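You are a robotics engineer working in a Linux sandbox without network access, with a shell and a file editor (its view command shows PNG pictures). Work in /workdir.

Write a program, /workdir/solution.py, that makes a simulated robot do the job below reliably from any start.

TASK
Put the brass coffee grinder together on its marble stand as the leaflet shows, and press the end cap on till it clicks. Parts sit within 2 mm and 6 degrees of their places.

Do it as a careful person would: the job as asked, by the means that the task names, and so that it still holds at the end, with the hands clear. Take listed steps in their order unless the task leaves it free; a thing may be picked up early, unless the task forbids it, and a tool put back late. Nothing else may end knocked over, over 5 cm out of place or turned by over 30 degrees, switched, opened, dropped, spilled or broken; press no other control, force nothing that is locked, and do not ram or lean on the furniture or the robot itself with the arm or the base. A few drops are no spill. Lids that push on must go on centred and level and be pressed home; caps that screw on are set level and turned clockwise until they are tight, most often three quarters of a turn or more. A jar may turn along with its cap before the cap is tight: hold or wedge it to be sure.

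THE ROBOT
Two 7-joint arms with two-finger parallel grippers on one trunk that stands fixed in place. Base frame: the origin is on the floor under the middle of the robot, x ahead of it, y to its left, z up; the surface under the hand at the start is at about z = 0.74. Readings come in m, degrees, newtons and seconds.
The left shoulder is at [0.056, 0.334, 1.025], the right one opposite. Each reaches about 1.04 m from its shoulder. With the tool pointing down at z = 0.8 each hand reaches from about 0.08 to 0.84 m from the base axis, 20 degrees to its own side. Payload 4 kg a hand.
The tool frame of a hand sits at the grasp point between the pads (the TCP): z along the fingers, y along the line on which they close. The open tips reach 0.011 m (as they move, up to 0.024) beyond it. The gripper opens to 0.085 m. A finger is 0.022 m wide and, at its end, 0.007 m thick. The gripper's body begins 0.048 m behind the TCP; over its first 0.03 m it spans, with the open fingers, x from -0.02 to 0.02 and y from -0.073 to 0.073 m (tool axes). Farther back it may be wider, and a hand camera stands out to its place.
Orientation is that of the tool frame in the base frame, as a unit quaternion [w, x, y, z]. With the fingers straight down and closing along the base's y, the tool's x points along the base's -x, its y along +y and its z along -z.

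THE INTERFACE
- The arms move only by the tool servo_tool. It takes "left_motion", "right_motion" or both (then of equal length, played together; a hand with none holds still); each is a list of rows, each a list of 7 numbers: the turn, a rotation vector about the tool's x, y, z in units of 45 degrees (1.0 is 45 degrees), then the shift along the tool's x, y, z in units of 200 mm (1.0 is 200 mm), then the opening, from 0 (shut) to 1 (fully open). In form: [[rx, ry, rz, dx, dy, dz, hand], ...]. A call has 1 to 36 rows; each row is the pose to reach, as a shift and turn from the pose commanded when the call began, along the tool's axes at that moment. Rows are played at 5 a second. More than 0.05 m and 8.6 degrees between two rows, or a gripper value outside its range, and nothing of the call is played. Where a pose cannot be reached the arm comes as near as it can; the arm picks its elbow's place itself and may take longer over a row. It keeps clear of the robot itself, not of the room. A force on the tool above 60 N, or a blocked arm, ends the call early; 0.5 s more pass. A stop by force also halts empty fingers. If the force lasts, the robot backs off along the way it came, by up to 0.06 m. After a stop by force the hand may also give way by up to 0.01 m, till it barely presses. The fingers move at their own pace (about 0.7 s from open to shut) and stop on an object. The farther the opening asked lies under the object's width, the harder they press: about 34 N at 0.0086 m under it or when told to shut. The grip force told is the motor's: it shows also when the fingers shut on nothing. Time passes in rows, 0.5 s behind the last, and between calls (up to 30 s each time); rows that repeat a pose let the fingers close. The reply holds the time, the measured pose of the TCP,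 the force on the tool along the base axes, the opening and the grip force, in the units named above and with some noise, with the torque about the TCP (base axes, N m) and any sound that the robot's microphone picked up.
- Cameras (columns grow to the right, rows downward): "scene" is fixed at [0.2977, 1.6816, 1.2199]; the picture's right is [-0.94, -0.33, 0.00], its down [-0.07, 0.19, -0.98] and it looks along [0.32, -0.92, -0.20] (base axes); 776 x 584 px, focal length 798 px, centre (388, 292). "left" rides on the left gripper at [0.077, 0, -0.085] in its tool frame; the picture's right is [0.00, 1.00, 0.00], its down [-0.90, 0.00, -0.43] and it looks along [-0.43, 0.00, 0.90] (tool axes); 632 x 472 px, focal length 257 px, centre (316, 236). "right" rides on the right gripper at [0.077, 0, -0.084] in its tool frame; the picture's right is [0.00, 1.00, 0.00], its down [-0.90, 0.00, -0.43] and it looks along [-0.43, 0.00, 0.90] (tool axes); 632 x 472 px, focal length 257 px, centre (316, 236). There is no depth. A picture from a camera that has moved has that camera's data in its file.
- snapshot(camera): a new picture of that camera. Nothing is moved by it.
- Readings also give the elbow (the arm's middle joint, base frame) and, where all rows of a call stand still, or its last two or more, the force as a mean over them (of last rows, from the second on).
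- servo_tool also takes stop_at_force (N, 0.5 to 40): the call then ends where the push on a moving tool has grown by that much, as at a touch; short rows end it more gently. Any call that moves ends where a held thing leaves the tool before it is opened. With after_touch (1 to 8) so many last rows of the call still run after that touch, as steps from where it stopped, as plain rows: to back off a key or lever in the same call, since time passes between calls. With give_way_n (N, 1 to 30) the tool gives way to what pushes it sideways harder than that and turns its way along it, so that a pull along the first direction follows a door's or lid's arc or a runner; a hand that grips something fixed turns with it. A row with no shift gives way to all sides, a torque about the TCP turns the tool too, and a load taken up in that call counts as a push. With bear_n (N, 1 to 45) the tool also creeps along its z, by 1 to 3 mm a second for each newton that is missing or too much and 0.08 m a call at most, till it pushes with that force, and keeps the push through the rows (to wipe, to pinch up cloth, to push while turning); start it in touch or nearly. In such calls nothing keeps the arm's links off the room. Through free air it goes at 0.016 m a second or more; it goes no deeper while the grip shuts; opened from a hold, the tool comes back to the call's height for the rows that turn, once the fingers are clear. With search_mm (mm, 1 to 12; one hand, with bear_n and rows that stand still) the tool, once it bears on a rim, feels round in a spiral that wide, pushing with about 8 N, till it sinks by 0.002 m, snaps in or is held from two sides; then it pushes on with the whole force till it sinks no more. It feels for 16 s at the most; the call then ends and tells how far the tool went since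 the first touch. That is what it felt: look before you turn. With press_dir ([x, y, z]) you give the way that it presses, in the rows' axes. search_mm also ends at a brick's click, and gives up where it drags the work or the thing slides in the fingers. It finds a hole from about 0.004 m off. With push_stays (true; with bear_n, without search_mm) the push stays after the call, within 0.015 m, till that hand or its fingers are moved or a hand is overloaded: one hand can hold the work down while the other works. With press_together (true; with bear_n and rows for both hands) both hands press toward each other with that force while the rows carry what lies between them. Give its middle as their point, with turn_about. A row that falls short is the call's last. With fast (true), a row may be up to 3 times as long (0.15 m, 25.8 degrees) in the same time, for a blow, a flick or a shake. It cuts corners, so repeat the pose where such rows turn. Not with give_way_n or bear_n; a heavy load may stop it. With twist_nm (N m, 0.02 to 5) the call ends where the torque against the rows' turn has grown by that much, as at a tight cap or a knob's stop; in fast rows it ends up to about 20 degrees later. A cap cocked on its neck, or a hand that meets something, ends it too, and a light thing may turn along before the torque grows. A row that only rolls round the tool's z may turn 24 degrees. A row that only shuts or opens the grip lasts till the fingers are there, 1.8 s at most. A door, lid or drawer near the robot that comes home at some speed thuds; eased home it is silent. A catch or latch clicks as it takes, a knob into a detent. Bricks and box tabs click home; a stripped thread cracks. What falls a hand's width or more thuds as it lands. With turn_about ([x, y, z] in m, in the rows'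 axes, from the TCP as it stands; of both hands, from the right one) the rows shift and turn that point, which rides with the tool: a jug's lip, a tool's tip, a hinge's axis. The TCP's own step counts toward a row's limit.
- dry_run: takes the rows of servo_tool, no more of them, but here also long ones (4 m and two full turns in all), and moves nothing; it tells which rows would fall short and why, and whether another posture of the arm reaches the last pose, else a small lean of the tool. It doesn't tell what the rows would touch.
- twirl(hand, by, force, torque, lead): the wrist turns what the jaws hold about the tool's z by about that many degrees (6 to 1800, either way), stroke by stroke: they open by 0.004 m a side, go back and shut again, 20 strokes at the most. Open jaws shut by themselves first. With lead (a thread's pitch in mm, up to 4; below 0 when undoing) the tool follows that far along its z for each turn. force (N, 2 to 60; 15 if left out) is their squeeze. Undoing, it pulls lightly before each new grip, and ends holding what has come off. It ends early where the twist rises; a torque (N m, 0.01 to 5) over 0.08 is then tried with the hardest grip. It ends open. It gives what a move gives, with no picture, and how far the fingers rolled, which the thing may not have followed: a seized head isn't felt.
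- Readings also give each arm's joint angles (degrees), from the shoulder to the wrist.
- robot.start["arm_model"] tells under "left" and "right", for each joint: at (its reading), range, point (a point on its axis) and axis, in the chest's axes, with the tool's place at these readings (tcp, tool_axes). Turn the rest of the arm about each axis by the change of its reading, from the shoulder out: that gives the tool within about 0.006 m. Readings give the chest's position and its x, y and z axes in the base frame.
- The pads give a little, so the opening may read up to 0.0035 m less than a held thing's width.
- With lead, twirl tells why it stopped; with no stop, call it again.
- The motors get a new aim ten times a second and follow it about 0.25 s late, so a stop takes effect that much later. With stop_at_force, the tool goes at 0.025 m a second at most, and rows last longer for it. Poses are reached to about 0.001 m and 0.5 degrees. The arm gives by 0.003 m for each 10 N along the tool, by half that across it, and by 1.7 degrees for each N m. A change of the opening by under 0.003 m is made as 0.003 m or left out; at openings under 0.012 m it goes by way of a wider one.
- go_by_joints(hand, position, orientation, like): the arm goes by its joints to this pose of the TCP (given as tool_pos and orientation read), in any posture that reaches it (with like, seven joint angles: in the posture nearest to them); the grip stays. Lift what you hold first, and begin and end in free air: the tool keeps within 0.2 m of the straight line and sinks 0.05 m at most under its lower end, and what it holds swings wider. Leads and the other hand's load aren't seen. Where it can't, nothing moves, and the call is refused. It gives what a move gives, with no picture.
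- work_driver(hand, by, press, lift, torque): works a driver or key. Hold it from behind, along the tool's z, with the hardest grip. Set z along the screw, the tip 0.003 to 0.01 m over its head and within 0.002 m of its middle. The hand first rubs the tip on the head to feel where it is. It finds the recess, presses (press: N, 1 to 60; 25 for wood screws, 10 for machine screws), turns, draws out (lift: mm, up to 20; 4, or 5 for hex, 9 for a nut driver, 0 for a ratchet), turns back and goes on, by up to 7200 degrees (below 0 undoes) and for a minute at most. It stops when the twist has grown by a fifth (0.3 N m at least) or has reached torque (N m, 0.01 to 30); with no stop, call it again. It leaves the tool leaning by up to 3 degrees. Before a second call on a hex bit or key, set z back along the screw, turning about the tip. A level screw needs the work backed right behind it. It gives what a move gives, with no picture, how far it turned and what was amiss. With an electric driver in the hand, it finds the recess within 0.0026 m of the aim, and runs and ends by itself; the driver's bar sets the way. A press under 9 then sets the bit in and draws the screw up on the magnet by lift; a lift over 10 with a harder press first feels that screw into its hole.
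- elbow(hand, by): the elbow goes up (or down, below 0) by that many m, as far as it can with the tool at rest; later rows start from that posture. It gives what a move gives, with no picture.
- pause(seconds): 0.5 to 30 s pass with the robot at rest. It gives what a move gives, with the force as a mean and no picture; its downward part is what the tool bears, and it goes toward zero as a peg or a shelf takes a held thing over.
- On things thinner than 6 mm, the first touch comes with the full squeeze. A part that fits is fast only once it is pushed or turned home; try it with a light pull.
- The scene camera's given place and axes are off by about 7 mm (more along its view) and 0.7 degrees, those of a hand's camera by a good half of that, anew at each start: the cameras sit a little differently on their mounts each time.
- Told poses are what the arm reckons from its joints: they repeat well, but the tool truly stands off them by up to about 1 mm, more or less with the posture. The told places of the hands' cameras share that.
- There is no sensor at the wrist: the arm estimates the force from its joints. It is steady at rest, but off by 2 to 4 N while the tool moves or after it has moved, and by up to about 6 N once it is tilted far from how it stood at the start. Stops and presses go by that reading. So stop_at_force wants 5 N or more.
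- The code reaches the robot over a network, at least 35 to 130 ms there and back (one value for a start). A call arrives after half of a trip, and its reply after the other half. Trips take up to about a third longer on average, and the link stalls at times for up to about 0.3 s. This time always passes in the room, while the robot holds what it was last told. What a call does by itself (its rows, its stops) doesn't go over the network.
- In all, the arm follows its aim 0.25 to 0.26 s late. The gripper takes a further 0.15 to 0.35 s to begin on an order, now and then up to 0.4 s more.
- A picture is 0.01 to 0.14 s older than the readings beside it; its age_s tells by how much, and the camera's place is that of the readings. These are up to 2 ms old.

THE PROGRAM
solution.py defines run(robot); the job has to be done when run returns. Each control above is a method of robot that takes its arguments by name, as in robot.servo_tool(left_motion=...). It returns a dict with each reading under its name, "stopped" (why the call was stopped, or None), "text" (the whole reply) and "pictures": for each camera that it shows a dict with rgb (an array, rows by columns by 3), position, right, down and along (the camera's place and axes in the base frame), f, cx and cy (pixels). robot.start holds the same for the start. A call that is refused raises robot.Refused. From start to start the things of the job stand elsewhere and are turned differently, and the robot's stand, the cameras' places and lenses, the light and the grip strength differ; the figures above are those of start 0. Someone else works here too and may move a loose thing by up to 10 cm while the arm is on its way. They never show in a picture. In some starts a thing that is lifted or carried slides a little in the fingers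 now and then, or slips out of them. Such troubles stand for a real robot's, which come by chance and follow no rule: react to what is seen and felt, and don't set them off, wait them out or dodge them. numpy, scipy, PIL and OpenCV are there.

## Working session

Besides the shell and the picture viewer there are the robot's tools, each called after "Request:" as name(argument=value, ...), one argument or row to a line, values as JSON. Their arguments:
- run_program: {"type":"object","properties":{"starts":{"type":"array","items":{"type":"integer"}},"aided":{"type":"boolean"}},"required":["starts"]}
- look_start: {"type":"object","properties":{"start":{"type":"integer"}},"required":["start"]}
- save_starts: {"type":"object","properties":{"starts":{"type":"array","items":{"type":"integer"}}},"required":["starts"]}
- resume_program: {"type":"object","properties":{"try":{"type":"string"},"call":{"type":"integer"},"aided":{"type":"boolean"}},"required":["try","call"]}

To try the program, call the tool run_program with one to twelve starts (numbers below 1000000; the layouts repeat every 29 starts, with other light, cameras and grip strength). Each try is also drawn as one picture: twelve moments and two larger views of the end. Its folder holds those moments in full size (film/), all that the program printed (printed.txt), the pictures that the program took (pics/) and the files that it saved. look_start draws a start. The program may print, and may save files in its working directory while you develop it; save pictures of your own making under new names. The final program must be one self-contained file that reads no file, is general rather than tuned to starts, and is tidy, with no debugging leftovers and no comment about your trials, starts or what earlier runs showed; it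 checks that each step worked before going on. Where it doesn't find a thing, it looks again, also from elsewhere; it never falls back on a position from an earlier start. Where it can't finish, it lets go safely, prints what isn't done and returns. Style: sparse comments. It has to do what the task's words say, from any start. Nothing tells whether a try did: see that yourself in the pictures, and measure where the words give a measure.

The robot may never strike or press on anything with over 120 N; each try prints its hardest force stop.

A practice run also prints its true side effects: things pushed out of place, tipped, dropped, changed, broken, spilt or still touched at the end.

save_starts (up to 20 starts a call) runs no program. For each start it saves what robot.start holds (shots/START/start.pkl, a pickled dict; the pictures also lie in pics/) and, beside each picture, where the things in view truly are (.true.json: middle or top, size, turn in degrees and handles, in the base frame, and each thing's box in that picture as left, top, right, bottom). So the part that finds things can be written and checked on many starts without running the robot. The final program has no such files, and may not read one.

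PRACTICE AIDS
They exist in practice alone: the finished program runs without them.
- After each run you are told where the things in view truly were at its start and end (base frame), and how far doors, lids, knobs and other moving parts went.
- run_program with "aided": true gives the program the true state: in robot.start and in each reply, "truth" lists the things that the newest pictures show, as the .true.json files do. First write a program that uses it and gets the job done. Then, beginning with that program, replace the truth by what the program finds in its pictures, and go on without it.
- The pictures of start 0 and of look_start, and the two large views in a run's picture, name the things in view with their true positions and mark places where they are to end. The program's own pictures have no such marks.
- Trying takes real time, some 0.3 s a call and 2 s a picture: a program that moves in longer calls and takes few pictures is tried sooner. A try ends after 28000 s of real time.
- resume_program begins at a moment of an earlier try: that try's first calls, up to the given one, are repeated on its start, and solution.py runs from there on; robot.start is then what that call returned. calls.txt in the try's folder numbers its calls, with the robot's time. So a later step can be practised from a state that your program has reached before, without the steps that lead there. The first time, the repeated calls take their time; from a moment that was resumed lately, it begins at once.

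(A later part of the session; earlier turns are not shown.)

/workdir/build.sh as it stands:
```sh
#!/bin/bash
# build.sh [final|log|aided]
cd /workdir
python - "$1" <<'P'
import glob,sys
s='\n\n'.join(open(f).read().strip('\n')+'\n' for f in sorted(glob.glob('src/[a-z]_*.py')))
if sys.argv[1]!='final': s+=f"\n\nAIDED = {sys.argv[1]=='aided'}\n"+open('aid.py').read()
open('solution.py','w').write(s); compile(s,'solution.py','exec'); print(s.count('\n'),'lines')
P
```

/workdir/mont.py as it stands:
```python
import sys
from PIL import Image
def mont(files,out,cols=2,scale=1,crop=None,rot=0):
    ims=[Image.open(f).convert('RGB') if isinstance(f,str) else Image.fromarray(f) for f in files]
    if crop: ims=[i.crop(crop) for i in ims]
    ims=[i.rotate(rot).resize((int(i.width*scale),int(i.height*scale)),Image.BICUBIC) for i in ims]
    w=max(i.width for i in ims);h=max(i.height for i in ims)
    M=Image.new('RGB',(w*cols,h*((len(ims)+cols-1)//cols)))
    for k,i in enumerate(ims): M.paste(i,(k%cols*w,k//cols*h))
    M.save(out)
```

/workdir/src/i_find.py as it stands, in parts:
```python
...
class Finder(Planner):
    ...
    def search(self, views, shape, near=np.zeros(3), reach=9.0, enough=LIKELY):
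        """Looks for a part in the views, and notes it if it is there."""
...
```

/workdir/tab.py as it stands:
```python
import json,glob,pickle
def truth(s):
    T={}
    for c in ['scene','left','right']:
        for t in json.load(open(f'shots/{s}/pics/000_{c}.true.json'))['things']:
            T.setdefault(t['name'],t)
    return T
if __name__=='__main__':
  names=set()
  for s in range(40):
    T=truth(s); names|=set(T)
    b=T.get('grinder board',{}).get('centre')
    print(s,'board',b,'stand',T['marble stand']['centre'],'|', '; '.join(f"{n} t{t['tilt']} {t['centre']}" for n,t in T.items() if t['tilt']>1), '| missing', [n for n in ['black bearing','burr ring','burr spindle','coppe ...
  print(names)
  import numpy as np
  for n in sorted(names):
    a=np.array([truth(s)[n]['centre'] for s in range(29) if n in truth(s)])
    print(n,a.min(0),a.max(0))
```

```bash
cd /workdir; cat aid.py; cat mock.py; cat summ.py; cat ed.py; ls runs; ls runs/016_* | head -40
```

```text
import pickle as _pickle, time as _time, traceback as _tb, builtins as _b
np.set_printoptions(precision=1, suppress=True, linewidth=200)
_NAMES = dict(zip(['marble stand','grinder cup','black bearing','burr spindle','burr ring','grinder barrel','copper bearing','domed lid','red collar','grinder crank','end cap'], ORDER))
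_notes = open('notes.txt', 'w')
class Logged(Job):
    def __init__(self, robot):
        self.truth = {}; self.clock = 0; self.log = []; self.tag = ''; self.ncall = 0
        outer = self
        class R:
            Refused = robot.Refused; start = robot.start
            def __getattr__(s, name):
                def f(**k):
                    try: r = getattr(robot, name)(**k)
                    except robot.Refused as e:
                        outer.note('  refused', name, str(e)[:300]); raise
                    outer.ncall += 1
                    outer.clock = r.get('clock', outer.clock); outer.seen(r)
                    if name != 'dry_run' and (r.get('stopped') or any('reach' in key and 'every row' not in key for key in r) or r.get('heard')):
                        outer.note('  reply', name, r.get('stopped'), [(key, r[key]) for key in r if not key.startswith(('left_','right_','chest','pictures','truth','text','clock','stopped'))])
                    return r
                return f
        super().__init__(R()); self.seen(robot.start)
    def seen(self, r):
        t = r.get('truth') or []
        self.fresh = {x['name']: x for x in (t if isinstance(t, list) else t['things'])}
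        self.truth.update(self.fresh)
    def note(self, *a):
        if a[0] == 'compare':
            _, view, guide, held, gs, hs = a
            a = ('  cmp', 'guide', guide*1000, 'held-guide', (held.p-guide)*1000, 'axis', np.degrees(held.axis[:2]), 'scores %.2f %.2f' % (gs, hs))
        if a[0] == 'search': a = (*a[:2], [(s, (p*1000).round().astype(int).tolist()) for s, p in a[2]])
        _b.print(f'[{self.ncall} {self.clock:.0f}s]', *a, file=_notes, flush=True)
    def look(self, arm):
        v = super().look(arm)
        self.log.append(dict(n=self.ncall, tag=[f.name for f in _tb.extract_stack()[-4:-1]], arm=arm.name, png=cv2.imencode('.png', v.rgb)[1], f=v.f,
            cam=(v.camera.p, v.camera.R), hands=[(t.p, t.R, w) for t, w in v.hands], truth=dict(self.fresh),
            things={s.name: (p.p, p.R) for s, p in self.things.items()}, placed=[s.name for s in self.placed],
            held=[(a.name, a.held.part.name, a.in_hand.p, a.in_hand.R) for a in self.arms if a.held]))
        return v
    def park(self, arm):
        self.note('park', arm.name); super().park(arm)
    def inspect(self, arm, step):
        r = super().inspect(arm, step)
        key = [k for k, s in _NAMES.items() if s is step.part][0]; t = self.truth.get(key); s = self.truth.get('marble stand')
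        if t and s: self.note('TRUE', key, (np.array(t['centre'])-s['centre'])[:2]*1000, 'z %.0f' % ((t['foot_top_z'][0]-s['foot_top_z'][0]-step.seat)*1000), 'tilt', t['tilt'], 'yaw', t['yaw'])
        return r
    def call(self, *a, **k):
        if self.errors > MAX_ERRORS: raise KeyboardInterrupt
        return super().call(*a, **k)
    errors = 0
    def fit_part(self, step):
        self.note('=====', step.part.name)
        super().fit_part(step)
MAX_ERRORS = 5
_init = Trouble.__init__
def _count(s, *a):
    Logged.errors += 'refused' not in a[0]; _init(s, *a); _job[0].note('TROUBLE', *a)
Trouble.__init__ = _count
_job = []
def run(robot):
    job = Logged(robot); _job.append(job)
    try: job.work()
    except BaseException: job.note(_tb.format_exc()); print(_tb.format_exc().splitlines()[-1])
    _pickle.dump(job.log, open('log.pkl', 'wb'))
    print('placed', len(job.placed), 'clicked', job.clicked, 'cpu %.0f' % _time.process_time())
"""kinematics-only stand-in for the robot, to test the planning"""
from dev import *
from tab import truth
import traceback
class Mock:
    class Refused(Exception): pass
    def __init__(s,st):
        s.start=st; s.C={h:Chain(st,h) for h in ('left','right')}; s.q={h:np.array(st[h+'_joint angles']) for h in s.C}
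        s.w={h:0.085 for h in s.C}; s.t=0; s.n=0; s.job=None; s.near=1; s.out=[]
    def tool(s,h): return Pose(*[v[0] for v in s.C[h].forward(s.q[h][None])[:2]])
    def reply(s,**k):
        r=dict(stopped=None,text='',clock=s.t,**k); s.n+=1
        for h in s.C:
            T=s.tool(h); x,y,z,w=Rotation.from_matrix(T.R).as_quat()
            r.update({h+'_tool_pos':T.p,h+'_orientation':[w,x,y,z],h+'_joint angles':s.q[h],h+'_grip_width':s.w[h],h+'_contact_force':[0,0,0]})
        a,b=s.job.arms; d=np.linalg.norm(a.links(s.q['left']).reshape(-1,1,3)-b.links(s.q['right']).reshape(-1,3),axis=2).min(); s.near=min(s.near,d)
        return r
    def servo_tool(s,**k):
        h='left' if 'left_motion' in k else 'right'; rows=np.array(k[h+'_motion']); assert len(rows)<=36
        T=s.tool(h); s.t+=0.2*len(rows)+0.5; extra={}
        for r in rows:
            g=T@Pose(r[3:6]*0.2,turn(np.radians(r[:3]*45))); q,ok=s.C[h].refine(g.p[None],g.R[None],s.q[h][None],60)
            if not ok[0] or (q[0]<s.C[h].limits[:,0]).any() or (q[0]>s.C[h].limits[:,1]).any(): extra={h+' hand out of reach':1}; break
            s.q[h]=q[0]
        s.w[h]=max(rows[-1,6]*0.085,s.job.want if rows[-1,6]==0 else 0)
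        return s.reply(**extra)
    def go_by_joints(s,hand,position,orientation,like):
        s.t+=1.5+np.abs(np.array(like)-s.q[hand]).max()/20; s.q[hand]=np.array(like); return s.reply()
    def dry_run(s,**k): return dict(text='')
    def pause(s,seconds): s.t+=seconds; return s.reply()
def tpose(t,sh,rng):
    c=np.array(t['centre']); R=spin(EZ,t['yaw'] if sh in (CRANK,SPINDLE) else 0); mid=np.array([0.032*(sh is CRANK),0,sh.height/2])
    if t['tilt']>60: R=spin(EZ,rng.uniform(0,360) if sh is not CRANK else t['yaw'])@spin(EX,90)
    elif t['tilt']>1: R=(spin(EY,-t['tilt']) if c[0]<0.6 else spin(EX,t['tilt']))@R
    else: c[2]=t['foot_top_z'][0]+sh.height/2
    return Pose(c-R@mid,R)
class MJob(Job):
    want=0; verbose=False
    def note(s,*a):
        if a[0]=='plan': s.robot.out.append(f"{a[1][:4]}:{a[2][0]}{'' if a[3] else '*'}{a[4]:.0f}{'^' if a[5][6]>60 else ''}")
        if s.verbose: print(f'[{s.robot.t:.0f}]',*a)
    def survey(s):
        for a in s.arms: s.park(a)
        for k,v in s.real.items(): s.remember(k,v)
    def locate(s,sh):
        return s.things.setdefault(sh,s.real[sh])
    def confirm(s,sh,arm): return s.things[sh]
    def measure_hold(s,arm): pass
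    def compare(s,arm,step,guide,entry):
        if len(s.watchers(arm,step))<2: s.robot.out.append('NOWATCH')
        return s.seat(step).p
    def inspect(s,arm,step): return None
    def close_on(s,arm,step,*a): s.want=step.width-MM; super().close_on(arm,step,*a)
    def push(s,arm,depth): s.clicked=True
    def park(s,arm): s.robot.out.append('P'+arm.name[0]); super().park(arm)
    def drag_stand(s,a,b): s.robot.out.append('drag%.0f'%((b-a.p)[0]*1000)); super().drag_stand(a,b)
def trial(n,seed=0,shuffle=0,verbose=False,tweak=None):
    rng=np.random.default_rng(seed*100+n); T=truth(n); R=Mock(start(n)); J=MJob(R); R.job=J; J.verbose=verbose
    J.real={sh:tpose(T[k],sh,rng) for k,sh in NAMES.items()}
    sp=J.real[SPINDLE].p; J.real[BOARD]=Pose([sp[0]+0.015,sp[1]+0.16,TABLE]); J.real[HOLDER]=Pose([sp[0],sp[1],0.752])
    for sh in rng.choice([s for s in ORDER if s not in (SPINDLE,STAND)],shuffle,replace=False):
        J.things=J.real
        for _ in range(50):
            p=J.real[sh]+toward(rng.uniform(0,360))*rng.uniform(0.04,0.1)
            if p.tilt>1: break
            h=p.to_world(sh.hull); fl=J.floor(h)
            if fl.min()==fl.max() and np.linalg.norm(J.obstacles(sh,BOARD)[::3,None,:2]-h[::9,:2],axis=2).min()>0.02:
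                p.p[2]=fl[0]; J.real[sh]=p; break
        J.things={}
    if tweak: tweak(J,rng)
    t=time.time(); ok=True
    try: J.work()
    except Trouble as e: ok=False; R.out.append('FAIL '+str(e))
    print(n,'OK  ' if ok else 'FAIL',f'{R.t:.0f}s {R.n}c cpu {time.time()-t:.0f} near {R.near:.2f}',' '.join(R.out),flush=True)
if __name__=='__main__':
    for n in map(int,sys.argv[3:]): trial(n,int(sys.argv[1]),int(sys.argv[2]))
import re,sys,glob
for p in sorted(glob.glob(f'runs/{sys.argv[1]}/notes.txt')):
    out=[]; al=0; push=None
    for l in open(p):
        l=re.sub(r'^\[\d+ \d+s\] ','',l.rstrip()); w=l.split()
        if not w: continue
        if w[0]=='align': al+=1; continue
        if w[0]=='push': push=(push or 0)+1; last=l; continue
        if w[0]=='eased': out.append(f"P{push}/{last.split()[-1].strip(']') if push else 0}N"); push=None; continue
        if w[0]=='=====': out.append('|'+w[1][:4]); al=0
        elif w[0]=='plan': out.append(('' if 'True' in w else '*')+('L' if 'left' in w else 'R')+w[w.index('True' if 'True' in w else 'False')+1])
        elif w[0]=='lowered': out.append(f'a{al}>{float(w[1]):.0f}'); al=0
        elif w[0]=='entered' and (w[1]!='0'): out.append(f'e{w[1]}')
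        elif w[0]=='pushed': out.append(f'>{float(w[1]):.0f}')
        elif w[0]=='TROUBLE': out.append('!'+('slip' if 'slipped' in l else 'grasp' if 'close on' in l else 'unseen' if 'to be seen' in l else l[8:]))
        elif w[0]=='TRUE':
            m=re.search(r'\[(.*)\] z (\S+) tilt (\S+) yaw (\S+)',l); x,y=map(float,m[1].split()); z,t,yaw=float(m[2]),float(m[3]),float(m[4])
            if 'crank' in l: out.append(f'yaw{yaw:.0f}')
            elif 'spindle' in l and abs((yaw+45)%90-45)>3: out.append(f'yaw{yaw:.0f}')
            if 'crank' not in l and (max(abs(x),abs(y))>2.1 or abs(z)>1.1 or t>2): out.append(f'TRUE({x:.0f},{y:.0f},{z:.0f},t{t:.0f})')
        elif w[0]=='drag': out.append('drag')
        elif w[0]=='refused': out.append('REFUSED')
    print(p.split('/')[1][4:],' '.join(out))
def sub(f,a,b,n=1):
    f=f if '/' in f or f.endswith('.py') else __import__('glob').glob(f'/workdir/src/{f}_*.py')[0]
    s=open(f).read(); assert a in s,(f,a); open(f,'w').write(s.replace(a,b) if n==0 else s.replace(a,b,n))
def between(f,a,b,new):
    f=f if '/' in f or f.endswith('.py') else __import__('glob').glob(f'/workdir/src/{f}_*.py')[0]
    s=open(f).read(); i=s.index(a); j=s.index(b,i) if b else len(s); open(f,'w').write(s[:i]+new+s[j:])
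002_start1
004_start1
005_start1
006_start1
007_start1
008_start1
009_start20
010_start20
011_start20
012_start20
013_start58
013_start60
013_start61
013_start62
013_start64
013_start65
013_start66
013_start70
013_start74
013_start75
013_start79
013_start84
014_start59
014_start63
014_start67
014_start68
014_start69
014_start71
014_start72
014_start73
014_start76
014_start77
014_start78
014_start80
016_start0
016_start1
016_start18
016_start2
016_start3
016_start5
runs/016_start0:
calls.txt
film
film.png
log.pkl
notes.txt
pics
printed.txt
solution.py

runs/016_start1:
calls.txt
film
film.png
log.pkl
notes.txt
pics
printed.txt
solution.py

runs/016_start18:
calls.txt
film
film.png
log.pkl
notes.txt
pics
printed.txt
solution.py

runs/016_start2:
calls.txt
film
film.png
log.pkl
notes.txt
pics
printed.txt
solution.py
```

```bash
cd /workdir; export OMP_NUM_THREADS=1; ./build.sh log; cat dev.py | head -40; timeout 500 python mock.py 0 0 0 1 6 7 8 16 17 21 26
```

```text
1821 lines
import pickle,glob,json,time,sys
for f in sorted(glob.glob('/workdir/src/[a-z]_*.py')): exec(compile(open(f).read(),f,'exec'))
from mont import mont
np.set_printoptions(precision=2,suppress=True,linewidth=170)
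def start(s): return pickle.load(open(f'/workdir/shots/{s}/start.pkl','rb'))
def quatR(q): return Rotation.from_quat([q[1],q[2],q[3],q[0]]).as_matrix()
def campose(c): 
    return Pose(c['position'],Rotation.from_matrix(np.array([c['right'],c['down'],c['along']]).T).as_matrix())
NAMES=dict(zip(['marble stand','grinder cup','black bearing','burr spindle','burr ring','grinder barrel','copper bearing','domed lid','red collar','grinder crank','end cap'],ORDER))
def overlay(view,items,scale=4,pad=12,others=(),gamma=0.7,size=None,box=None):
    P=[visible_outline(view,s,p,[o for o in others if o[0] is not s],2.0) for s,p in items]
    uv=np.vstack([view.project(p[0]) for p in P]); w=np.hstack([p[2] for p in P])
    if len(uv)==0: return np.zeros((10,10,3),np.uint8)
    lo=np.maximum(0,uv.min(0)-pad).astype(int); hi=np.minimum(view.rgb.shape[1::-1],uv.max(0)+pad).astype(int)
    if box is not None: lo,hi=np.array(box[:2]),np.array(box[2:])
    if size: scale=size/max(hi-lo)
    im=cv2.resize((255*(view.rgb[lo[1]:hi[1],lo[0]:hi[0]]/255)**gamma).astype(np.uint8),None,fx=scale,fy=scale,interpolation=cv2.INTER_CUBIC)
    for u,ww in zip(uv,w): cv2.circle(im,tuple(np.round(((u-lo+0.5)*scale-0.5)*16).astype(int)),12,(0,255,0) if ww>0.6 else (255,0,255),-1,cv2.LINE_8,4)
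    return im
def label(im,t):
    im=np.ascontiguousarray(im); cv2.putText(im,t,(2,12),0,0.42,(0,0,0),3); cv2.putText(im,t,(2,12),0,0.42,(255,255,255),1); return im
SHAPES={s.name:s for s in ORDER+[BOARD,HOLDER]}
def logof(run): 
    f=glob.glob(f'/workdir/runs/{run:03d}_*/log.pkl')[0]; return pickle.load(open(f,'rb'))
def viewof(l):
    rgb=cv2.imdecode(l['png'],1)
    return View(dict(rgb=rgb,f=l['f'],cx=316,cy=236),Pose(*l['cam']),[(Pose(p,R),w) for p,R,w in l['hands']])
def itemsof(l):
    it={SHAPES[n]:Pose(*p) for n,p in l['things'].items()}
    for a,n,p,R in l['held']: it[SHAPES[n]]=Pose(*l['hands'][a=='right'][:2])@Pose(p,R)
    return it
def listing(log):
    for l in log: print(l['n'],l['arm'],l['tag'],[(h[1],(h[2]*1000).round(1),np.degrees(h[3][:,2]).round(1)) for h in l['held']])
def logat(path): return pickle.load(open(f'/workdir/runs/{path}/log.pkl','rb'))
def crop(v,point,r,size=450,gamma=0.7):
    u,w=v.project(np.array(point)); k=size/(2*r*257/v.camera.to_local(np.array(point))[2])
    im=cv2.warpAffine(v.rgb,np.array([[k,0,size/2-k*u],[0,k,size/2-k*w]]),(size,size),flags=cv2.INTER_CUBIC)
    return (255*(im/255)**gamma).astype(np.uint8)
0 OK   340s 185c cpu 11 near 0.19 Pl Pr drag-37 cup:l30 blac:r15 spin:l60 burr:l45 barr:l60 Pr Pl copp:l30 lid:l0 red :l0 cran:l0 end :r0 Pl Pl Pr
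1 OK   328s 179c cpu 11 near 0.19 Pl Pr cup:l30 blac:r30 spin:r60 burr:l45 barr:l60 copp:l30 lid:r0 red :l30 cran:l15 end :r0 Pl Pl Pr
6 OK   375s 190c cpu 12 near 0.19 Pl Pr drag26 cup:l30 blac:r0 spin:l60 Pr Pl burr:l45 barr:r60 copp:l30 lid:r0 red :l30 cran:l30 end :r0 Pl Pr
Trying again: the crank cannot be gripped where it lies
Trying again: the crank cannot be gripped where it lies
Trying again: the crank cannot be gripped where it lies
Trying again: the crank cannot be gripped where it lies
Trying again: the crank cannot be gripped where it lies
Trying again: the crank cannot be gripped where it lies
Trying again: the crank cannot be gripped where it lies
Trying again: the crank cannot be gripped where it lies
7 FAIL 280s 146c cpu 11 near 0.17 Pl Pr cup:l30 blac:r0 spin:l60 Pl burr:l45 barr:r45 copp:l30 lid:r15 red :l45 FAIL the crank could not be fitted
8 OK   358s 182c cpu 12 near 0.18 Pl Pr cup:l30 blac:r15 spin:l60 Pr Pl burr:l45 barr:r60 copp:l30 lid:r0 red :l45 cran:l30 end :r0 Pl Pr
16 OK   358s 183c cpu 13 near 0.19 Pl Pr cup:l30 blac:r0 spin:l60 Pr Pl burr:l45 barr:r60 copp:l30 lid:r15 red :l30 cran:l15 end :r15 Pl Pr
17 OK   340s 189c cpu 11 near 0.19 Pl Pr drag-39 cup:l30 blac:r30 spin:r60 burr:l45 barr:r60 copp:l30 lid:r15 red :l30 cran:l30 end :r0 Pl Pr
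21 OK   354s 180c cpu 12 near 0.20 Pl Pr cup:l30 blac:r30 spin:r60 burr:l45 barr:l75 copp:l30 lid:r30 red :l30 cran:l30 end :r15 Pl Pr
26 OK   367s 184c cpu 12 near 0.19 Pl Pr cup:l60^ blac:r0 spin:r60 burr:l45 barr:r60 copp:l0 lid:r15 red :l30 cran:l30 end :r15 Pl Pr
```

View /workdir/runs/016_start18/film.png

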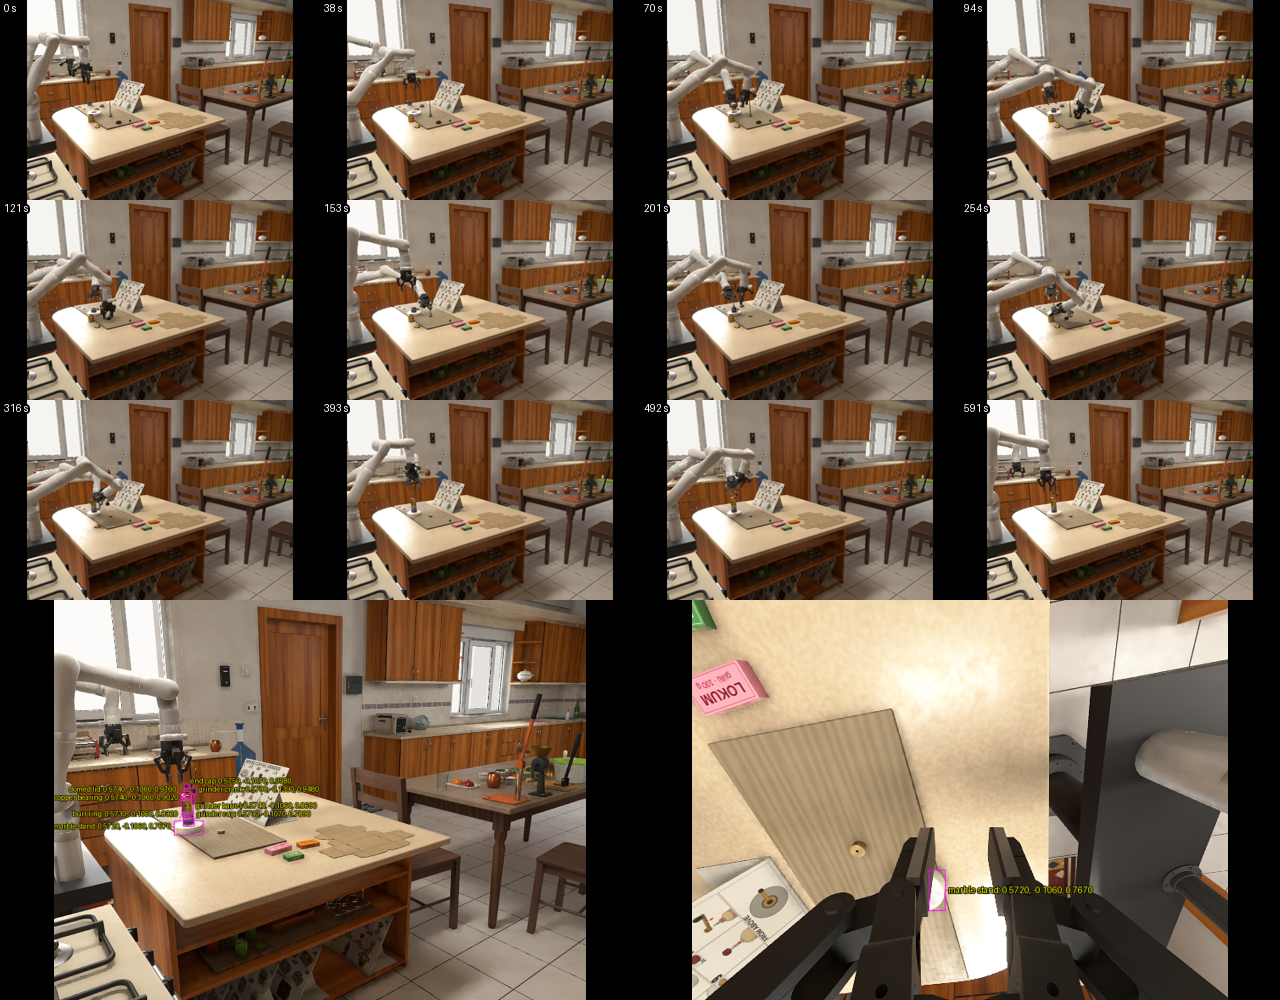

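Request:
run_program(
  starts=[0,6,8,16,17,21,26,4],
  aided=true,
)

```text
start 0: the program ran to its end; ended at 132 s after 69 calls; force stops 0; side effects: none; picture: runs/017_start0/film.png
truly, at the start (base frame, m): marble stand middle [0.488, -0.061, 0.763], turned -44.0 degrees; grinder cup middle [0.729, 0.416, 0.777], turned 59.0 degrees; black bearing middle [0.659, -0.347, 0.757], turned -109.0 degrees; burr spindle middle [0.67, -0.085, 0.827], turned -90.0 degrees; burr ring middle [0.77, 0.336, 0.764], turned 131.0 degrees; grinder barrel middle [0.523, -0.198, 0.783], turned -37.0 degrees; copper bearing middle [0.694, 0.214, 0.76], turned 0.0 degrees; domed lid middle [0.486, 0.077, 0.75], turned 107.0 degrees; red collar middle [0.552, 0.301, 0.756], turned 14.0 degrees; grinder crank middle [0.642, 0.476, 0.766], turned -157.0 degrees; end cap middle [0.671, -0.127, 0.761], turned -160.0 degrees
truly, at the end (base frame, m): marble stand middle [0.458, -0.06, 0.761], turned -44.0 degrees; grinder cup middle [0.729, 0.416, 0.777], turned 58.0 degrees; black bearing middle [0.659, -0.347, 0.757], turned -109.0 degrees; burr spindle middle [0.67, -0.085, 0.827], turned -90.0 degrees; burr ring middle [0.77, 0.336, 0.764], turned 131.0 degrees; grinder barrel middle [0.523, -0.198, 0.783], turned -37.0 degrees; copper bearing middle [0.694, 0.214, 0.76], turned 0.0 degrees; domed lid middle [0.486, 0.077, 0.75], turned 107.0 degrees; red collar middle [0.552, 0.301, 0.756], turned 14.0 degrees; grinder crank middle [0.642, 0.476, 0.766], turned -157.0 degrees; end cap middle [0.671, -0.127, 0.761], turned -161.0 degrees; grinder board middle [0.685, 0.075, 0.753], turned -90.0 degrees; green enamel tin middle [0.495, 0.15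, 0.559], turned -90.0 degrees; enamel lid middle [0.645, 0.155, 0.554], turned 180.0 degrees
truly, parts that move: brown mailer left inner wall turns from 90 (shut) to 0 (open) degrees: 0 at the start, 0 to 0 on the way, 0 at the end; brown mailer left wall top turns from 90 (shut) to 0 (open) degrees: 0 at the start, 0 to 0 on the way, 0 at the end
<run_path>.Trouble: the stand does not stand level
placed 0 clicked False cpu 24

start 6: the program ran to its end; ended at 564 s after 517 calls; force stops 1, the hardest at 60 N; side effects: none; picture: runs/017_start6/film.png
truly, at the start (base frame, m): marble stand middle [0.509, 0.046, 0.765], turned -55.0 degrees; grinder cup middle [0.487, 0.26, 0.765], turned 42.0 degrees; black bearing middle [0.742, -0.339, 0.76], turned 62.0 degrees; burr spindle middle [0.67, -0.135, 0.827], turned -90.0 degrees; burr ring middle [0.751, 0.26, 0.764], turned 97.0 degrees; grinder barrel middle [0.493, -0.342, 0.776], turned 84.0 degrees; copper bearing middle [0.747, 0.141, 0.76], turned 101.0 degrees; domed lid middle [0.483, -0.253, 0.75], turned 57.0 degrees; red collar middle [0.627, 0.119, 0.756], turned 37.0 degrees; grinder crank middle [0.563, 0.411, 0.766], turned 38.0 degrees; end cap middle [0.706, -0.183, 0.761], turned 90.0 degrees; grinder board middle [0.685, 0.025, 0.753], turned -90.0 degrees
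truly, at the end (base frame, m): marble stand middle [0.535, 0.047, 0.767], turned -54.0 degrees; grinder cup middle [0.535, 0.047, 0.789], turned 44.0 degrees; black bearing middle [0.535, 0.047, 0.816], turned 96.0 degrees; burr ring middle [0.534, 0.047, 0.832], turned 52.0 degrees; grinder barrel middle [0.534, 0.047, 0.869], turned -26.0 degrees; copper bearing middle [0.535, 0.047, 0.902], turned 74.0 degrees; domed lid middle [0.535, 0.047, 0.916], turned 23.0 degrees; red collar middle [0.535, 0.048, 0.931], turned 37.0 degrees; grinder crank middle [0.536, 0.015, 0.948], turned -89.0 degrees; end cap middle [0.535, 0.048, 0.958], turned 135.0 degrees
truly, parts that move: brown mailer left inner wall turns from 90 (shut) to 0 (open) degrees: 0 at the start, 0 to 0 on the way, 0 at the end; brown mailer left wall top turns from 90 (shut) to 0 (open) degrees: 0 at the start, 0 to 0 on the way, 0 at the end; brown mailer left lid wing turns from 90 (shut) to 0 (open) degrees: 0 at the start, 0 to 0 on the way, 0 at the end
Trying again: the black bearing slipped out of the fingers
Trying again: the barrel slipped out of the fingers
placed 10 clicked True cpu 59

start 8: the program ran to its end; ended at 154 s after 128 calls; force stops 0; side effects: hm cup is still touched; picture: runs/017_start8/film.png
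truly, at the start (base frame, m): marble stand middle [0.582, -0.111, 0.767], turned -28.0 degrees; grinder cup middle [0.496, 0.038, 0.77], turned 59.0 degrees; black bearing middle [0.649, -0.353, 0.76], turned -80.0 degrees; burr spindle middle [0.67, -0.235, 0.827], turned -90.0 degrees; burr ring middle [0.642, 0.173, 0.764], turned -108.0 degrees; grinder barrel middle [0.46, -0.285, 0.762], turned -91.0 degrees; copper bearing middle [0.728, 0.136, 0.76], turned 27.0 degrees; domed lid middle [0.583, -0.489, 0.762], turned 162.0 degrees; red collar middle [0.511, 0.297, 0.749], turned 66.0 degrees; grinder crank middle [0.479, 0.173, 0.754], turned 50.0 degrees; end cap middle [0.726, -0.473, 0.761], turned -29.0 degrees; grinder board middle [0.685, -0.075, 0.753], turned -90.0 degrees
truly, at the end (base frame, m): marble stand middle [0.678, -0.117, 0.767], turned -28.0 degrees; grinder cup middle [0.583, -0.109, 0.815], turned 104.0 degrees; black bearing middle [0.649, -0.353, 0.76], turned -80.0 degrees; burr spindle middle [0.67, -0.235, 0.827], turned -90.0 degrees; grinder barrel middle [0.46, -0.285, 0.762], turned -91.0 degrees; copper bearing middle [0.728, 0.136, 0.76], turned 27.0 degrees; domed lid middle [0.583, -0.489, 0.762], turned 162.0 degrees; red collar middle [0.511, 0.297, 0.749], turned 66.0 degrees; grinder crank middle [0.479, 0.173, 0.754], turned 50.0 degrees; end cap middle [0.726, -0.473, 0.761], turned -29.0 degrees; grinder board middle [0.685, -0.075, 0.753], turned -90.0 degrees; grinder leaflet middle [0.991, -0.067, 0.873], turned -92.0 degrees; turkish delight box middle [0.764, -0.56, 0.751], turned 6.0 degrees
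truly, parts that move: brown mailer left inner wall turns from 90 (shut) to 0 (open) degrees: 0 at the start, 0 to 0 on the way, 0 at the end
Trying again: the seat of the cup is not to be seen
Trying again: the seat of the cup is not to be seen
Trying again: the seat of the cup is not to be seen
Trying again: the seat of the cup is not to be seen
Trying again: the seat of the cup is not to be seen
KeyboardInterrupt
placed 0 clicked False cpu 26

start 16: the program ran to its end; ended at 539 s after 495 calls; force stops 0; side effects: none; picture: runs/017_start16/film.png
truly, at the start (base frame, m): marble stand middle [0.623, 0.041, 0.767], turned 22.0 degrees; grinder cup middle [0.574, 0.318, 0.777], turned 14.0 degrees; black bearing middle [0.746, -0.263, 0.76], turned -67.0 degrees; burr spindle middle [0.67, -0.085, 0.827], turned -90.0 degrees; burr ring middle [0.764, 0.197, 0.764], turned -36.0 degrees; grinder barrel middle [0.483, -0.109, 0.771], turned 12.0 degrees; copper bearing middle [0.677, 0.313, 0.76], turned 97.0 degrees; domed lid middle [0.511, -0.184, 0.759], turned 105.0 degrees; red collar middle [0.559, 0.173, 0.756], turned -4.0 degrees; grinder crank middle [0.665, 0.405, 0.766], turned 18.0 degrees; end cap middle [0.675, -0.172, 0.761], turned -108.0 degrees; grinder board middle [0.685, 0.075, 0.753], turned -90.0 degrees
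truly, at the end (base frame, m): marble stand middle [0.623, 0.041, 0.767], turned 22.0 degrees; grinder cup middle [0.623, 0.04, 0.789], turned -1.0 degrees; black bearing middle [0.623, 0.041, 0.816], turned -95.0 degrees; burr ring middle [0.623, 0.041, 0.832], turned -66.0 degrees; grinder barrel middle [0.623, 0.041, 0.869], turned 41.0 degrees; copper bearing middle [0.623, 0.041, 0.902], turned 84.0 degrees; domed lid middle [0.623, 0.041, 0.916], turned -13.0 degrees; red collar middle [0.623, 0.041, 0.931], turned -5.0 degrees; grinder crank middle [0.623, 0.008, 0.948], turned -90.0 degrees; end cap middle [0.624, 0.041, 0.958], turned -122.0 degrees
truly, parts that move: brown mailer left inner wall turns from 90 (shut) to 0 (open) degrees: 0 at the start, 0 to 0 on the way, 0 at the end; brown mailer left wall top turns from 90 (shut) to 0 (open) degrees: 0 at the start, 0 to 0 on the way, 0 at the end; brown mailer left lid wing turns from 90 (shut) to 0 (open) degrees: 0 at the start, 0 to 0 on the way, 0 at the end
placed 10 clicked True cpu 58

start 17: the program ran to its end; ended at 143 s after 71 calls; force stops 0; side effects: none; picture: runs/017_start17/film.png
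truly, at the start (base frame, m): marble stand middle [0.54, -0.025, 0.763], turned -26.0 degrees; grinder cup middle [0.713, 0.335, 0.777], turned -64.0 degrees; black bearing middle [0.794, -0.173, 0.76], turned -156.0 degrees; burr spindle middle [0.72, -0.135, 0.827], turned -90.0 degrees; burr ring middle [0.688, 0.258, 0.764], turned -179.0 degrees; grinder barrel middle [0.544, -0.202, 0.776], turned 87.0 degrees; copper bearing middle [0.789, 0.234, 0.76], turned -34.0 degrees; domed lid middle [0.637, -0.388, 0.762], turned -166.0 degrees; red collar middle [0.519, 0.094, 0.744], turned -49.0 degrees; grinder crank middle [0.545, 0.208, 0.762], turned 147.0 degrees; end cap middle [0.698, -0.273, 0.761], turned 115.0 degrees; grinder board middle [0.735, 0.025, 0.753], turned -90.0 degrees
truly, at the end (base frame, m): marble stand middle [0.509, -0.027, 0.761], turned -27.0 degrees; grinder cup middle [0.713, 0.335, 0.777], turned -64.0 degrees; black bearing middle [0.794, -0.173, 0.76], turned -156.0 degrees; burr spindle middle [0.72, -0.135, 0.827], turned -90.0 degrees; burr ring middle [0.688, 0.258, 0.764], turned -179.0 degrees; grinder barrel middle [0.544, -0.202, 0.776], turned 87.0 degrees; copper bearing middle [0.789, 0.234, 0.76], turned -34.0 degrees; domed lid middle [0.637, -0.388, 0.762], turned -166.0 degrees; red collar middle [0.519, 0.094, 0.744], turned -49.0 degrees; grinder crank middle [0.545, 0.208, 0.762], turned 147.0 degrees; end cap middle [0.698, -0.273, 0.761], turned 115.0 degrees; grinder board middle [0.735, 0.025, 0.753], turned -90.0 degrees
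<run_path>.Trouble: the stand does not stand level
placed 0 clicked False cpu 24

start 21: the program ran to its end; ended at 493 s after 467 calls; force stops 0; side effects: none; picture: runs/017_start21/film.png
truly, at the start (base frame, m): marble stand middle [0.631, 0.031, 0.767], turned 101.0 degrees; grinder cup middle [0.583, 0.455, 0.777], turned 107.0 degrees; black bearing middle [0.759, -0.149, 0.76], turned -46.0 degrees; burr spindle middle [0.67, -0.085, 0.827], turned -90.0 degrees; burr ring middle [0.735, 0.348, 0.764], turned 123.0 degrees; grinder barrel middle [0.47, 0.07, 0.763], turned 96.0 degrees; copper bearing middle [0.734, 0.245, 0.76], turned 134.0 degrees; domed lid middle [0.512, -0.29, 0.76], turned -114.0 degrees; red collar middle [0.555, 0.234, 0.756], turned 75.0 degrees; grinder crank middle [0.552, 0.369, 0.766], turned 3.0 degrees; end cap middle [0.733, -0.321, 0.761], turned 21.0 degrees; grinder board middle [0.685, 0.075, 0.753], turned -90.0 degrees
truly, at the end (base frame, m): marble stand middle [0.631, 0.031, 0.767], turned 101.0 degrees; grinder cup middle [0.632, 0.031, 0.789], turned 76.0 degrees; black bearing middle [0.633, 0.031, 0.816], turned -13.0 degrees; burr ring middle [0.632, 0.031, 0.832], turned 107.0 degrees; grinder barrel middle [0.632, 0.032, 0.869], turned -120.0 degrees; copper bearing middle [0.632, 0.031, 0.902], turned 120.0 degrees; domed lid middle [0.632, 0.031, 0.916], turned 153.0 degrees; red collar middle [0.633, 0.031, 0.931], turned 100.0 degrees; grinder crank middle [0.632, -0.002, 0.948], turned -90.0 degrees; end cap middle [0.633, 0.031, 0.958], turned 51.0 degrees
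truly, parts that move: brown mailer left inner wall turns from 90 (shut) to 0 (open) degrees: 0 at the start, 0 to 0 on the way, 0 at the end; brown mailer left wall top turns from 90 (shut) to 0 (open) degrees: 0 at the start, 0 to 0 on the way, 0 at the end; brown mailer left lid wing turns from 90 (shut) to 0 (open) degrees: 0 at the start, 0 to 0 on the way, 0 at the end
placed 10 clicked True cpu 53

start 26: the program ran to its end; ended at 507 s after 502 calls; force stops 0; side effects: none; picture: runs/017_start26/film.png
truly, at the start (base frame, m): marble stand middle [0.606, 0.057, 0.767], turned -76.0 degrees; grinder cup middle [0.464, 0.214, 0.762], turned -88.0 degrees; black bearing middle [0.769, -0.295, 0.76], turned 46.0 degrees; burr spindle middle [0.67, -0.135, 0.827], turned -90.0 degrees; burr ring middle [0.636, 0.297, 0.764], turned -177.0 degrees; grinder barrel middle [0.486, -0.147, 0.771], turned 101.0 degrees; copper bearing middle [0.741, 0.261, 0.76], turned -163.0 degrees; domed lid middle [0.494, -0.286, 0.75], turned -103.0 degrees; red collar middle [0.593, 0.205, 0.756], turned -17.0 degrees; grinder crank middle [0.557, 0.288, 0.766], turned -160.0 degrees; end cap middle [0.664, -0.227, 0.761], turned 15.0 degrees; grinder board middle [0.685, 0.025, 0.753], turned -90.0 degrees
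truly, at the end (base frame, m): marble stand middle [0.606, 0.057, 0.767], turned -76.0 degrees; grinder cup middle [0.607, 0.057, 0.789], turned 46.0 degrees; black bearing middle [0.607, 0.057, 0.816], turned 62.0 degrees; burr ring middle [0.607, 0.056, 0.832], turned 18.0 degrees; grinder barrel middle [0.607, 0.056, 0.869], turned -93.0 degrees; copper bearing middle [0.606, 0.056, 0.902], turned -179.0 degrees; domed lid middle [0.606, 0.056, 0.916], turned -163.0 degrees; red collar middle [0.607, 0.055, 0.931], turned 2.0 degrees; grinder crank middle [0.607, 0.023, 0.947], turned -90.0 degrees; end cap middle [0.607, 0.055, 0.958], turned 30.0 degrees
truly, parts that move: brown mailer left inner wall turns from 90 (shut) to 0 (open) degrees: 0 at the start, 0 to 0 on the way, 0 at the end; brown mailer left wall top turns from 90 (shut) to 0 (open) degrees: 0 at the start, 0 to 0 on the way, 0 at the end; brown mailer left lid wing turns from 90 (shut) to 0 (open) degrees: 0 at the start, 0 to 0 on the way, 0 at the end; brown mailer left back ear turns from 90 (shut) to 0 (open) degrees: 0 at the start, 0 to 0 on the way, 0 at the end
placed 10 clicked True cpu 56

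start 4: the program ran to its end; ended at 480 s after 464 calls; force stops 0; side effects: none; picture: runs/017_start4/film.png
truly, at the start (base frame, m): marble stand middle [0.602, -0.004, 0.767], turned -95.0 degrees; grinder cup middle [0.525, 0.289, 0.777], turned 25.0 degrees; black bearing middle [0.761, -0.306, 0.76], turned -172.0 degrees; burr spindle middle [0.67, -0.185, 0.827], turned -90.0 degrees; burr ring middle [0.76, 0.059, 0.764], turned 16.0 degrees; grinder barrel middle [0.459, -0.39, 0.762], turned 85.0 degrees; copper bearing middle [0.74, 0.233, 0.76], turned -29.0 degrees; domed lid middle [0.596, -0.395, 0.762], turned 119.0 degrees; red collar middle [0.703, 0.374, 0.756], turned -167.0 degrees; grinder crank middle [0.497, 0.165, 0.762], turned 141.0 degrees; end cap middle [0.72, -0.368, 0.761], turned 159.0 degrees; grinder board middle [0.685, -0.025, 0.753], turned -90.0 degrees
truly, at the end (base frame, m): marble stand middle [0.602, -0.004, 0.767], turned -95.0 degrees; grinder cup middle [0.603, -0.004, 0.789], turned 24.0 degrees; black bearing middle [0.602, -0.005, 0.816], turned 145.0 degrees; burr ring middle [0.602, -0.004, 0.832], turned -14.0 degrees; grinder barrel middle [0.602, -0.004, 0.869], turned -75.0 degrees; copper bearing middle [0.602, -0.004, 0.902], turned -44.0 degrees; domed lid middle [0.602, -0.004, 0.916], turned 118.0 degrees; red collar middle [0.602, -0.004, 0.931], turned -173.0 degrees; grinder crank middle [0.602, -0.037, 0.948], turned -90.0 degrees; end cap middle [0.602, -0.004, 0.958], turned 159.0 degrees
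truly, parts that move: brown mailer left inner wall turns from 90 (shut) to 0 (open) degrees: 0 at the start, 0 to 0 on the way, 0 at the end; brown mailer left lid wing turns from 90 (shut) to 0 (open) degrees: 0 at the start, 0 to 0 on the way, 0 at the end
placed 10 clicked True cpu 52
```

```bash
cd /workdir; python summ.py '017_*'; grep -v search runs/017_start0/notes.txt | cut -c1-220 | head -50; echo; grep -v search runs/017_start8/notes.txt | cut -c1-220 | head -40
```

```text
start0 drag drag drag drag drag !the stand does not stand level
start16 |cup L30 a3>2 |blac R0 a3>3 |spin L60 a2>8 P16/33.8N >-1 |burr L45 a2>0 |barr R60 L60 L60 a2>2 |copp L30 a5>3 |lid R15 REFUSED !go_by_joints was refused: it found no way there; nothing moved a6>0 |red L30 a3>1 |cran L15 a2>-0 yaw-90 |end R15 a2>1 P9/20.8N >-0
start17 drag drag drag drag drag !the stand does not stand level
start21 |cup L30 a3>2 |blac R30 a2>2 |spin R60 a3>7 P17/32.5N >-0 |burr L45 a2>1 |barr L75 a2>2 |copp L30 a4>3 |lid R30 a4>-0 |red L30 a2>1 |cran L30 REFUSED !go_by_joints was refused: it found no way there; nothing moved a3>1 yaw-90 |end R15 a2>1 P7/15.6N >-1
start26 |cup L60 a3>1 |blac R30 a3>3 |spin R60 a3>10 P18/31.8N >-1 |burr L45 REFUSED !go_by_joints was refused: it found no way there; nothing moved a2>0 |barr R60 a2>2 |copp L30 a5>4 P2/3.1N >1 |lid R15 a5>0 |red L30 a2>1 |cran L30 a2>1 yaw-90 |end R15 a2>1 P7/15.9N >-0
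start4 |cup L30 a2>0 |blac R0 a2>2 |spin L60 a3>8 P17/37.2N >-0 |burr L45 a2>1 |barr R90 a2>1 |copp L30 a5>2 |lid R15 a4>0 |red L30 a2>1 |cran L30 a2>1 yaw-90 |end R0 a3>0 P6/14.4N >-2
start6 drag |cup L30 a3>0 |blac R0 !slip R30 a2>2 |spin R60 a2>8 P15/30.8N >-1 |burr L45 a2>0 |barr R60 !slip R90 a2>1 |copp L30 a4>3 |lid R0 REFUSED !go_by_joints was refused: it found no way there; nothing moved a4>0 |red L30 a2>0 |cran L30 REFUSED !go_by_joints was refused: it found no way there; nothing moved a3>0 yaw-89 |end R0 a2>1 P8/19.8N >-1
start8 |cup L30 !unseen !unseen L30 !unseen !unseen L30 !unseen !unseen
[6 7s] park left
[15 28s] park right
[16 32s] drag [491.2 -59.6 748.2] 7.622730076688928 -0.02918111455123218 [np.float64(0.04718111455123225), np.float64(0.037818885448767804)]
[18 51s] confirm marble stand 0.9 [-0.7 -1.1  0. ] 8
[21 61s] dragged 0.010712566533205983 [8.9 0.  9.9]
[22 63s] dragged 0.009404876885966926 [18.4  2.2 17.6]
[26 67s] confirm marble stand 0.36 [6.7 2.7 0. ] 0
[26 67s] drag [469.7 -61.8 747. ] 6.43503284463432 -0.05076280201922387 [np.float64(0.06876280201922393), np.float64(0.01623719798077612)]
[28 69s] confirm marble stand 0.89 [ 0.2  0.2 -0.3] 6
[31 78s] dragged 0.00595335210610924 [8.7 0.  4.4]
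[32 79s] dragged 0.0050750551045727395 [ 8.9 -2.7 10.2]
[33 80s] dragged 0.00474662602388289 [12.1 -4.4 15.5]
[34 81s] dragged 0.00440546699757997 [13.8 -5.1 21.4]
[38 86s] confirm marble stand 0.57 [7.4 3.3 0. ] 0
[38 86s] drag [464.1 -59.9 746.5] 5.985859891515035 -0.056358758427908745 [np.float64(0.07435875842790875), np.float64(0.010641241572091242)]
[40 87s] confirm marble stand 0.87 [-0.4  0.2 -0.2] 6
[43 96s] dragged 0.003344126489985212 [6.7 0.5 2.9]
[44 97s] dragged 0.0025363553514587546 [7.4 0.4 3.2]
[45 98s] dragged 0.001960684259979534 [ 8.7 -0.2  6.6]
[46 99s] dragged 0.001676408839018999 [ 6.8 -1.2  8.8]
[50 103s] confirm marble stand 0.58 [3.4 2.  0. ] 0
[50 103s] drag [459.9 -59.1 746.3] 5.859782517370742 -0.06052772836708234 [np.float64(0.07852772836708237), np.float64(0.006472271632917681)]
[52 105s] confirm marble stand 0.88 [-0.   0.   0.1] 6
[55 112s] dragged 0.0019493052163009976 [0.5 0.6 2. ]
[56 113s] dragged 0.0009112948156495842 [ 1.5 -0.1  2.8]
[60 118s] confirm marble stand 0.59 [3.6 1.2 0. ] 0
[60 118s] drag [459.9 -59.  746.3] 5.816657690323922 -0.06048834728490393 [np.float64(0.07848834728490393), np.float64(0.006511652715096057)]
[62 120s] confirm marble stand 0.89 [ 0.1 -0.1  0.1] 6
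[65 127s] dragged 0.0010691213235907088 [3.1 0.5 0.9]
[69 132s] confirm marble stand 0.59 [3.7 1.  0. ] 0
[69 132s] TROUBLE the stand does not stand level
[69 132s] Traceback (most recent call last):
  File "solution.py", line 1818, in run
    try: job.work()
         ~~~~~~~~^^
  File "solution.py", line 1743, in work
    self.level_stand()
    ~~~~~~~~~~~~~~~~^^
  File "solution.py", line 1705, in level_stand
    raise Trouble("the stand does not stand level")
<run_path>.Trouble: the stand does not stand level


[6 17s] park left
[15 38s] park right
[16 41s] ===== cup
[16 41s] plan cup left True 30 [  8.  44. -25.  86.   1.  54. -55.]
[19 58s] confirm cup 1.46 [-1.3 -1.  -0.1] 18
[24 65s] hold 0.6 [-0.  -0.   0.1] [-0.   0.5  0. ]
[28 72s] hold 0.53 [-0. -0. -0.] [ 0.  0. -0.]
[33 75s]   mouth [-4.7 -8.   3. ] 0.06 [ 0.1 -0.2 -0. ]
[34 75s]   mouth [ 2.7 -4.3  0.3] 0.07 [ 0.  -0.2 -0. ]
[34 75s] TROUBLE the seat of the cup is not to be seen
[41 79s] hold 0.53 [ 0.  0. -0.] [ 0.  0. -0.]
[46 82s]   mouth [-4.7 -8.   2.7] 0.05 [-0.1 -0.3  0. ]
[47 82s]   mouth [ 1.7 -1.7 -1. ] 0.07 [ 0.1 -0.   0. ]
[47 82s] TROUBLE the seat of the cup is not to be seen
[52 86s] hold 0.57 [ 0.  -0.  -0.1] [ 0.1 -0.1 -0. ]
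[55 93s] plan cup left True 30 [  3.  65. -25.  46.  -4.  87. -62.]
[58 97s] confirm cup 1.45 [-0.   0.1 -0. ] 0
[63 103s] hold 0.65 [ 0.1  0.1 -0.3] [-0.1  0.3  0.1]
[68 108s] hold 0.6 [0.4 0.1 3.1] [-0.3 -2.6  0.1]
[73 111s]   mouth [-4.7 -7.3  1.7] 0.08 [ 0.  0. -0.]
[74 111s]   mouth [ 2.  -2.3  0. ] 0.07 [-0. -0.  0.]
[74 111s] TROUBLE the seat of the cup is not to be seen
[81 115s] hold 0.59 [-0.   0.   0.1] [-0.1 -0.   0. ]
[86 118s]   mouth [-5.3 -7.   1.7] 0.08 [ 0.1 -0.1 -0. ]
[87 118s]   mouth [ 2.3 -5.3  1.3] 0.07 [ 0.1 -0.1  0. ]
[87 118s] TROUBLE the seat of the cup is not to be seen
[92 123s] hold 0.61 [ 0.1 -0.  -0.1] [ 0.   0.1 -0. ]
[95 130s] plan cup left True 30 [ -1.  58. -25.  61.  -8.  72. -71.]
[98 132s] confirm cup 1.42 [ 0.4  0.7 -0. ] 0
[103 139s] hold 0.61 [-0.4 -0.   0.9] [-0.  -0.3  0. ]
[108 144s] hold 0.6 [-0.2  0.   0.2] [-0.1 -0.4  0. ]
[113 146s]   mouth [-4.3 -8.   2.7] 0.06 [ 0.  -0.1  0. ]
[114 146s]   mouth [ 1.3 -0.7 -2. ] 0.07 [ 0.  -0.1 -0. ]
[114 146s] TROUBLE the seat of the cup is not to be seen
[121 151s] hold 0.6 [0. 0. 0.] [-0. -0.  0.]
[126 153s]   mouth [-4.7 -8.   3. ] 0.06 [-0.  -0.2  0. ]
[127 153s]   mouth [ 1.7 -0.7 -1.3] 0.07 [ 0.1 -0.1 -0. ]
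[127 153s] TROUBLE the seat of the cup is not to be seen
[128 153s] Traceback (most recent call last):
  File "solution.py", line 1641, in insert
```

```bash
cd /workdir; grep -n -B8 -A6 -i "reply.*force" runs/017_start6/notes.txt | grep -v "mouth\|held" | cut -c1-260 | grep -B6 -A5 "60" | head -50; python - <<'P'
import re,glob,collections,numpy as np
D=collections.defaultdict(list)
for p in glob.glob('runs/017_*/notes.txt'):
    if 'start8' in p: continue
    for l in open(p):
        if '=====' in l: cur=l.split()[3]
        m=re.search(r'mouth \[(.*?)\] (\S+) \[',l)
        if m: D[cur,'mouth'].append(float(m[2])); D[cur,'shift'].append(np.linalg.norm(np.array(m[1].split(),float)))
        m=re.search(r' held (\S+) ',l)
        if m: D[cur,'held'].append(float(m[1]))
        m=re.search(r' inspect (\d) (\S+) \[(.*?)\] (\S+)',l)
        if m: D[cur,'insp'].append((m[1],m[2],m[3].split()[2],m[4]))
for k,v in D.items():
    print(k, v if k[1]=='insp' else np.percentile(v,[0,10,50,100]).round(2))
P
```

```text
81-[149 201s] align black bearing [0.1 0.3 4.3] 1.1
82-[151 204s] entered 0 -3.5 [-0.2  0.1  0. ]
83:[153 205s]   reply servo_tool stopped in row 5 (right hand): the force on the tool changed by as much as was asked; the commanded pose now lies on the row's line, as far along as the tool got [("right joints allow a turn about the tool's z of", [130.0, -310
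84-[154 206s] lowered 8.3 [-0.4  3.  -0.2]
85-[156 208s]    push [0. 0. 0.] [-0.9  2.6  3.1]
86-[158 209s]    push [0.1 0.1 0. ] [-1.1  2.1  6.4]
87-[160 210s]    push [ 0.2  0.2 -0.4] [-1.5  1.6  8.5]
88-[162 211s]    push [ 0.1  0.1 -1.7] [-1.5  2.3  9.3]
89-[164 212s]    push [ 0.2  0.3 -1.8] [-1.8  1.5 12.2]
--
170-[321 386s] align barrel [0.2 0.1 3.7] 0.3
171-[323 388s] entered 0 -3.1 [ 0.1 -0.1  0.2]
172-[325 389s] lowered 3.1 [-1.4 -1.5 -1.4]
173-[330 393s]   inspect 2 0.46 [-0.  -0.7 -0.6] 0.9 -30.0
174-[330 393s] TRUE copper bearing [-1. -1.] z 0 tilt 0 yaw 74.0
175-[330 393s] ===== lid
176-[330 393s] plan lid right True 0 [ -7.  36. -25. 106.  21.  43. -60.]
177-[333 398s] confirm lid 1.14 [-0.5  1.2 -0. ] 0
178:[336 403s]   reply servo_tool stopped in row 1 (right hand): the force on the tool passed its limit at 60 N (the readings are from after the stop); the commanded pose is now the measured one [("right joints allow a turn about the tool's z of", [190.0, -280
179-[338 404s] hold 0.43 [-0.3  0.3 -0.6] [ 0.5  1.4 -0. ]
180-[340 407s]   refused go_by_joints it found no way there; nothing moved
181-[340 407s] TROUBLE go_by_joints was refused: it found no way there; nothing moved
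182-[344 413s] hold 0.41 [ 0.4 -0.  -1.1] [ 0.4  3.3 -0. ]Traceback (most recent call last):
  File "<stdin>", line 10, in <module>
ValueError: could not convert string to float: 'thing'
```

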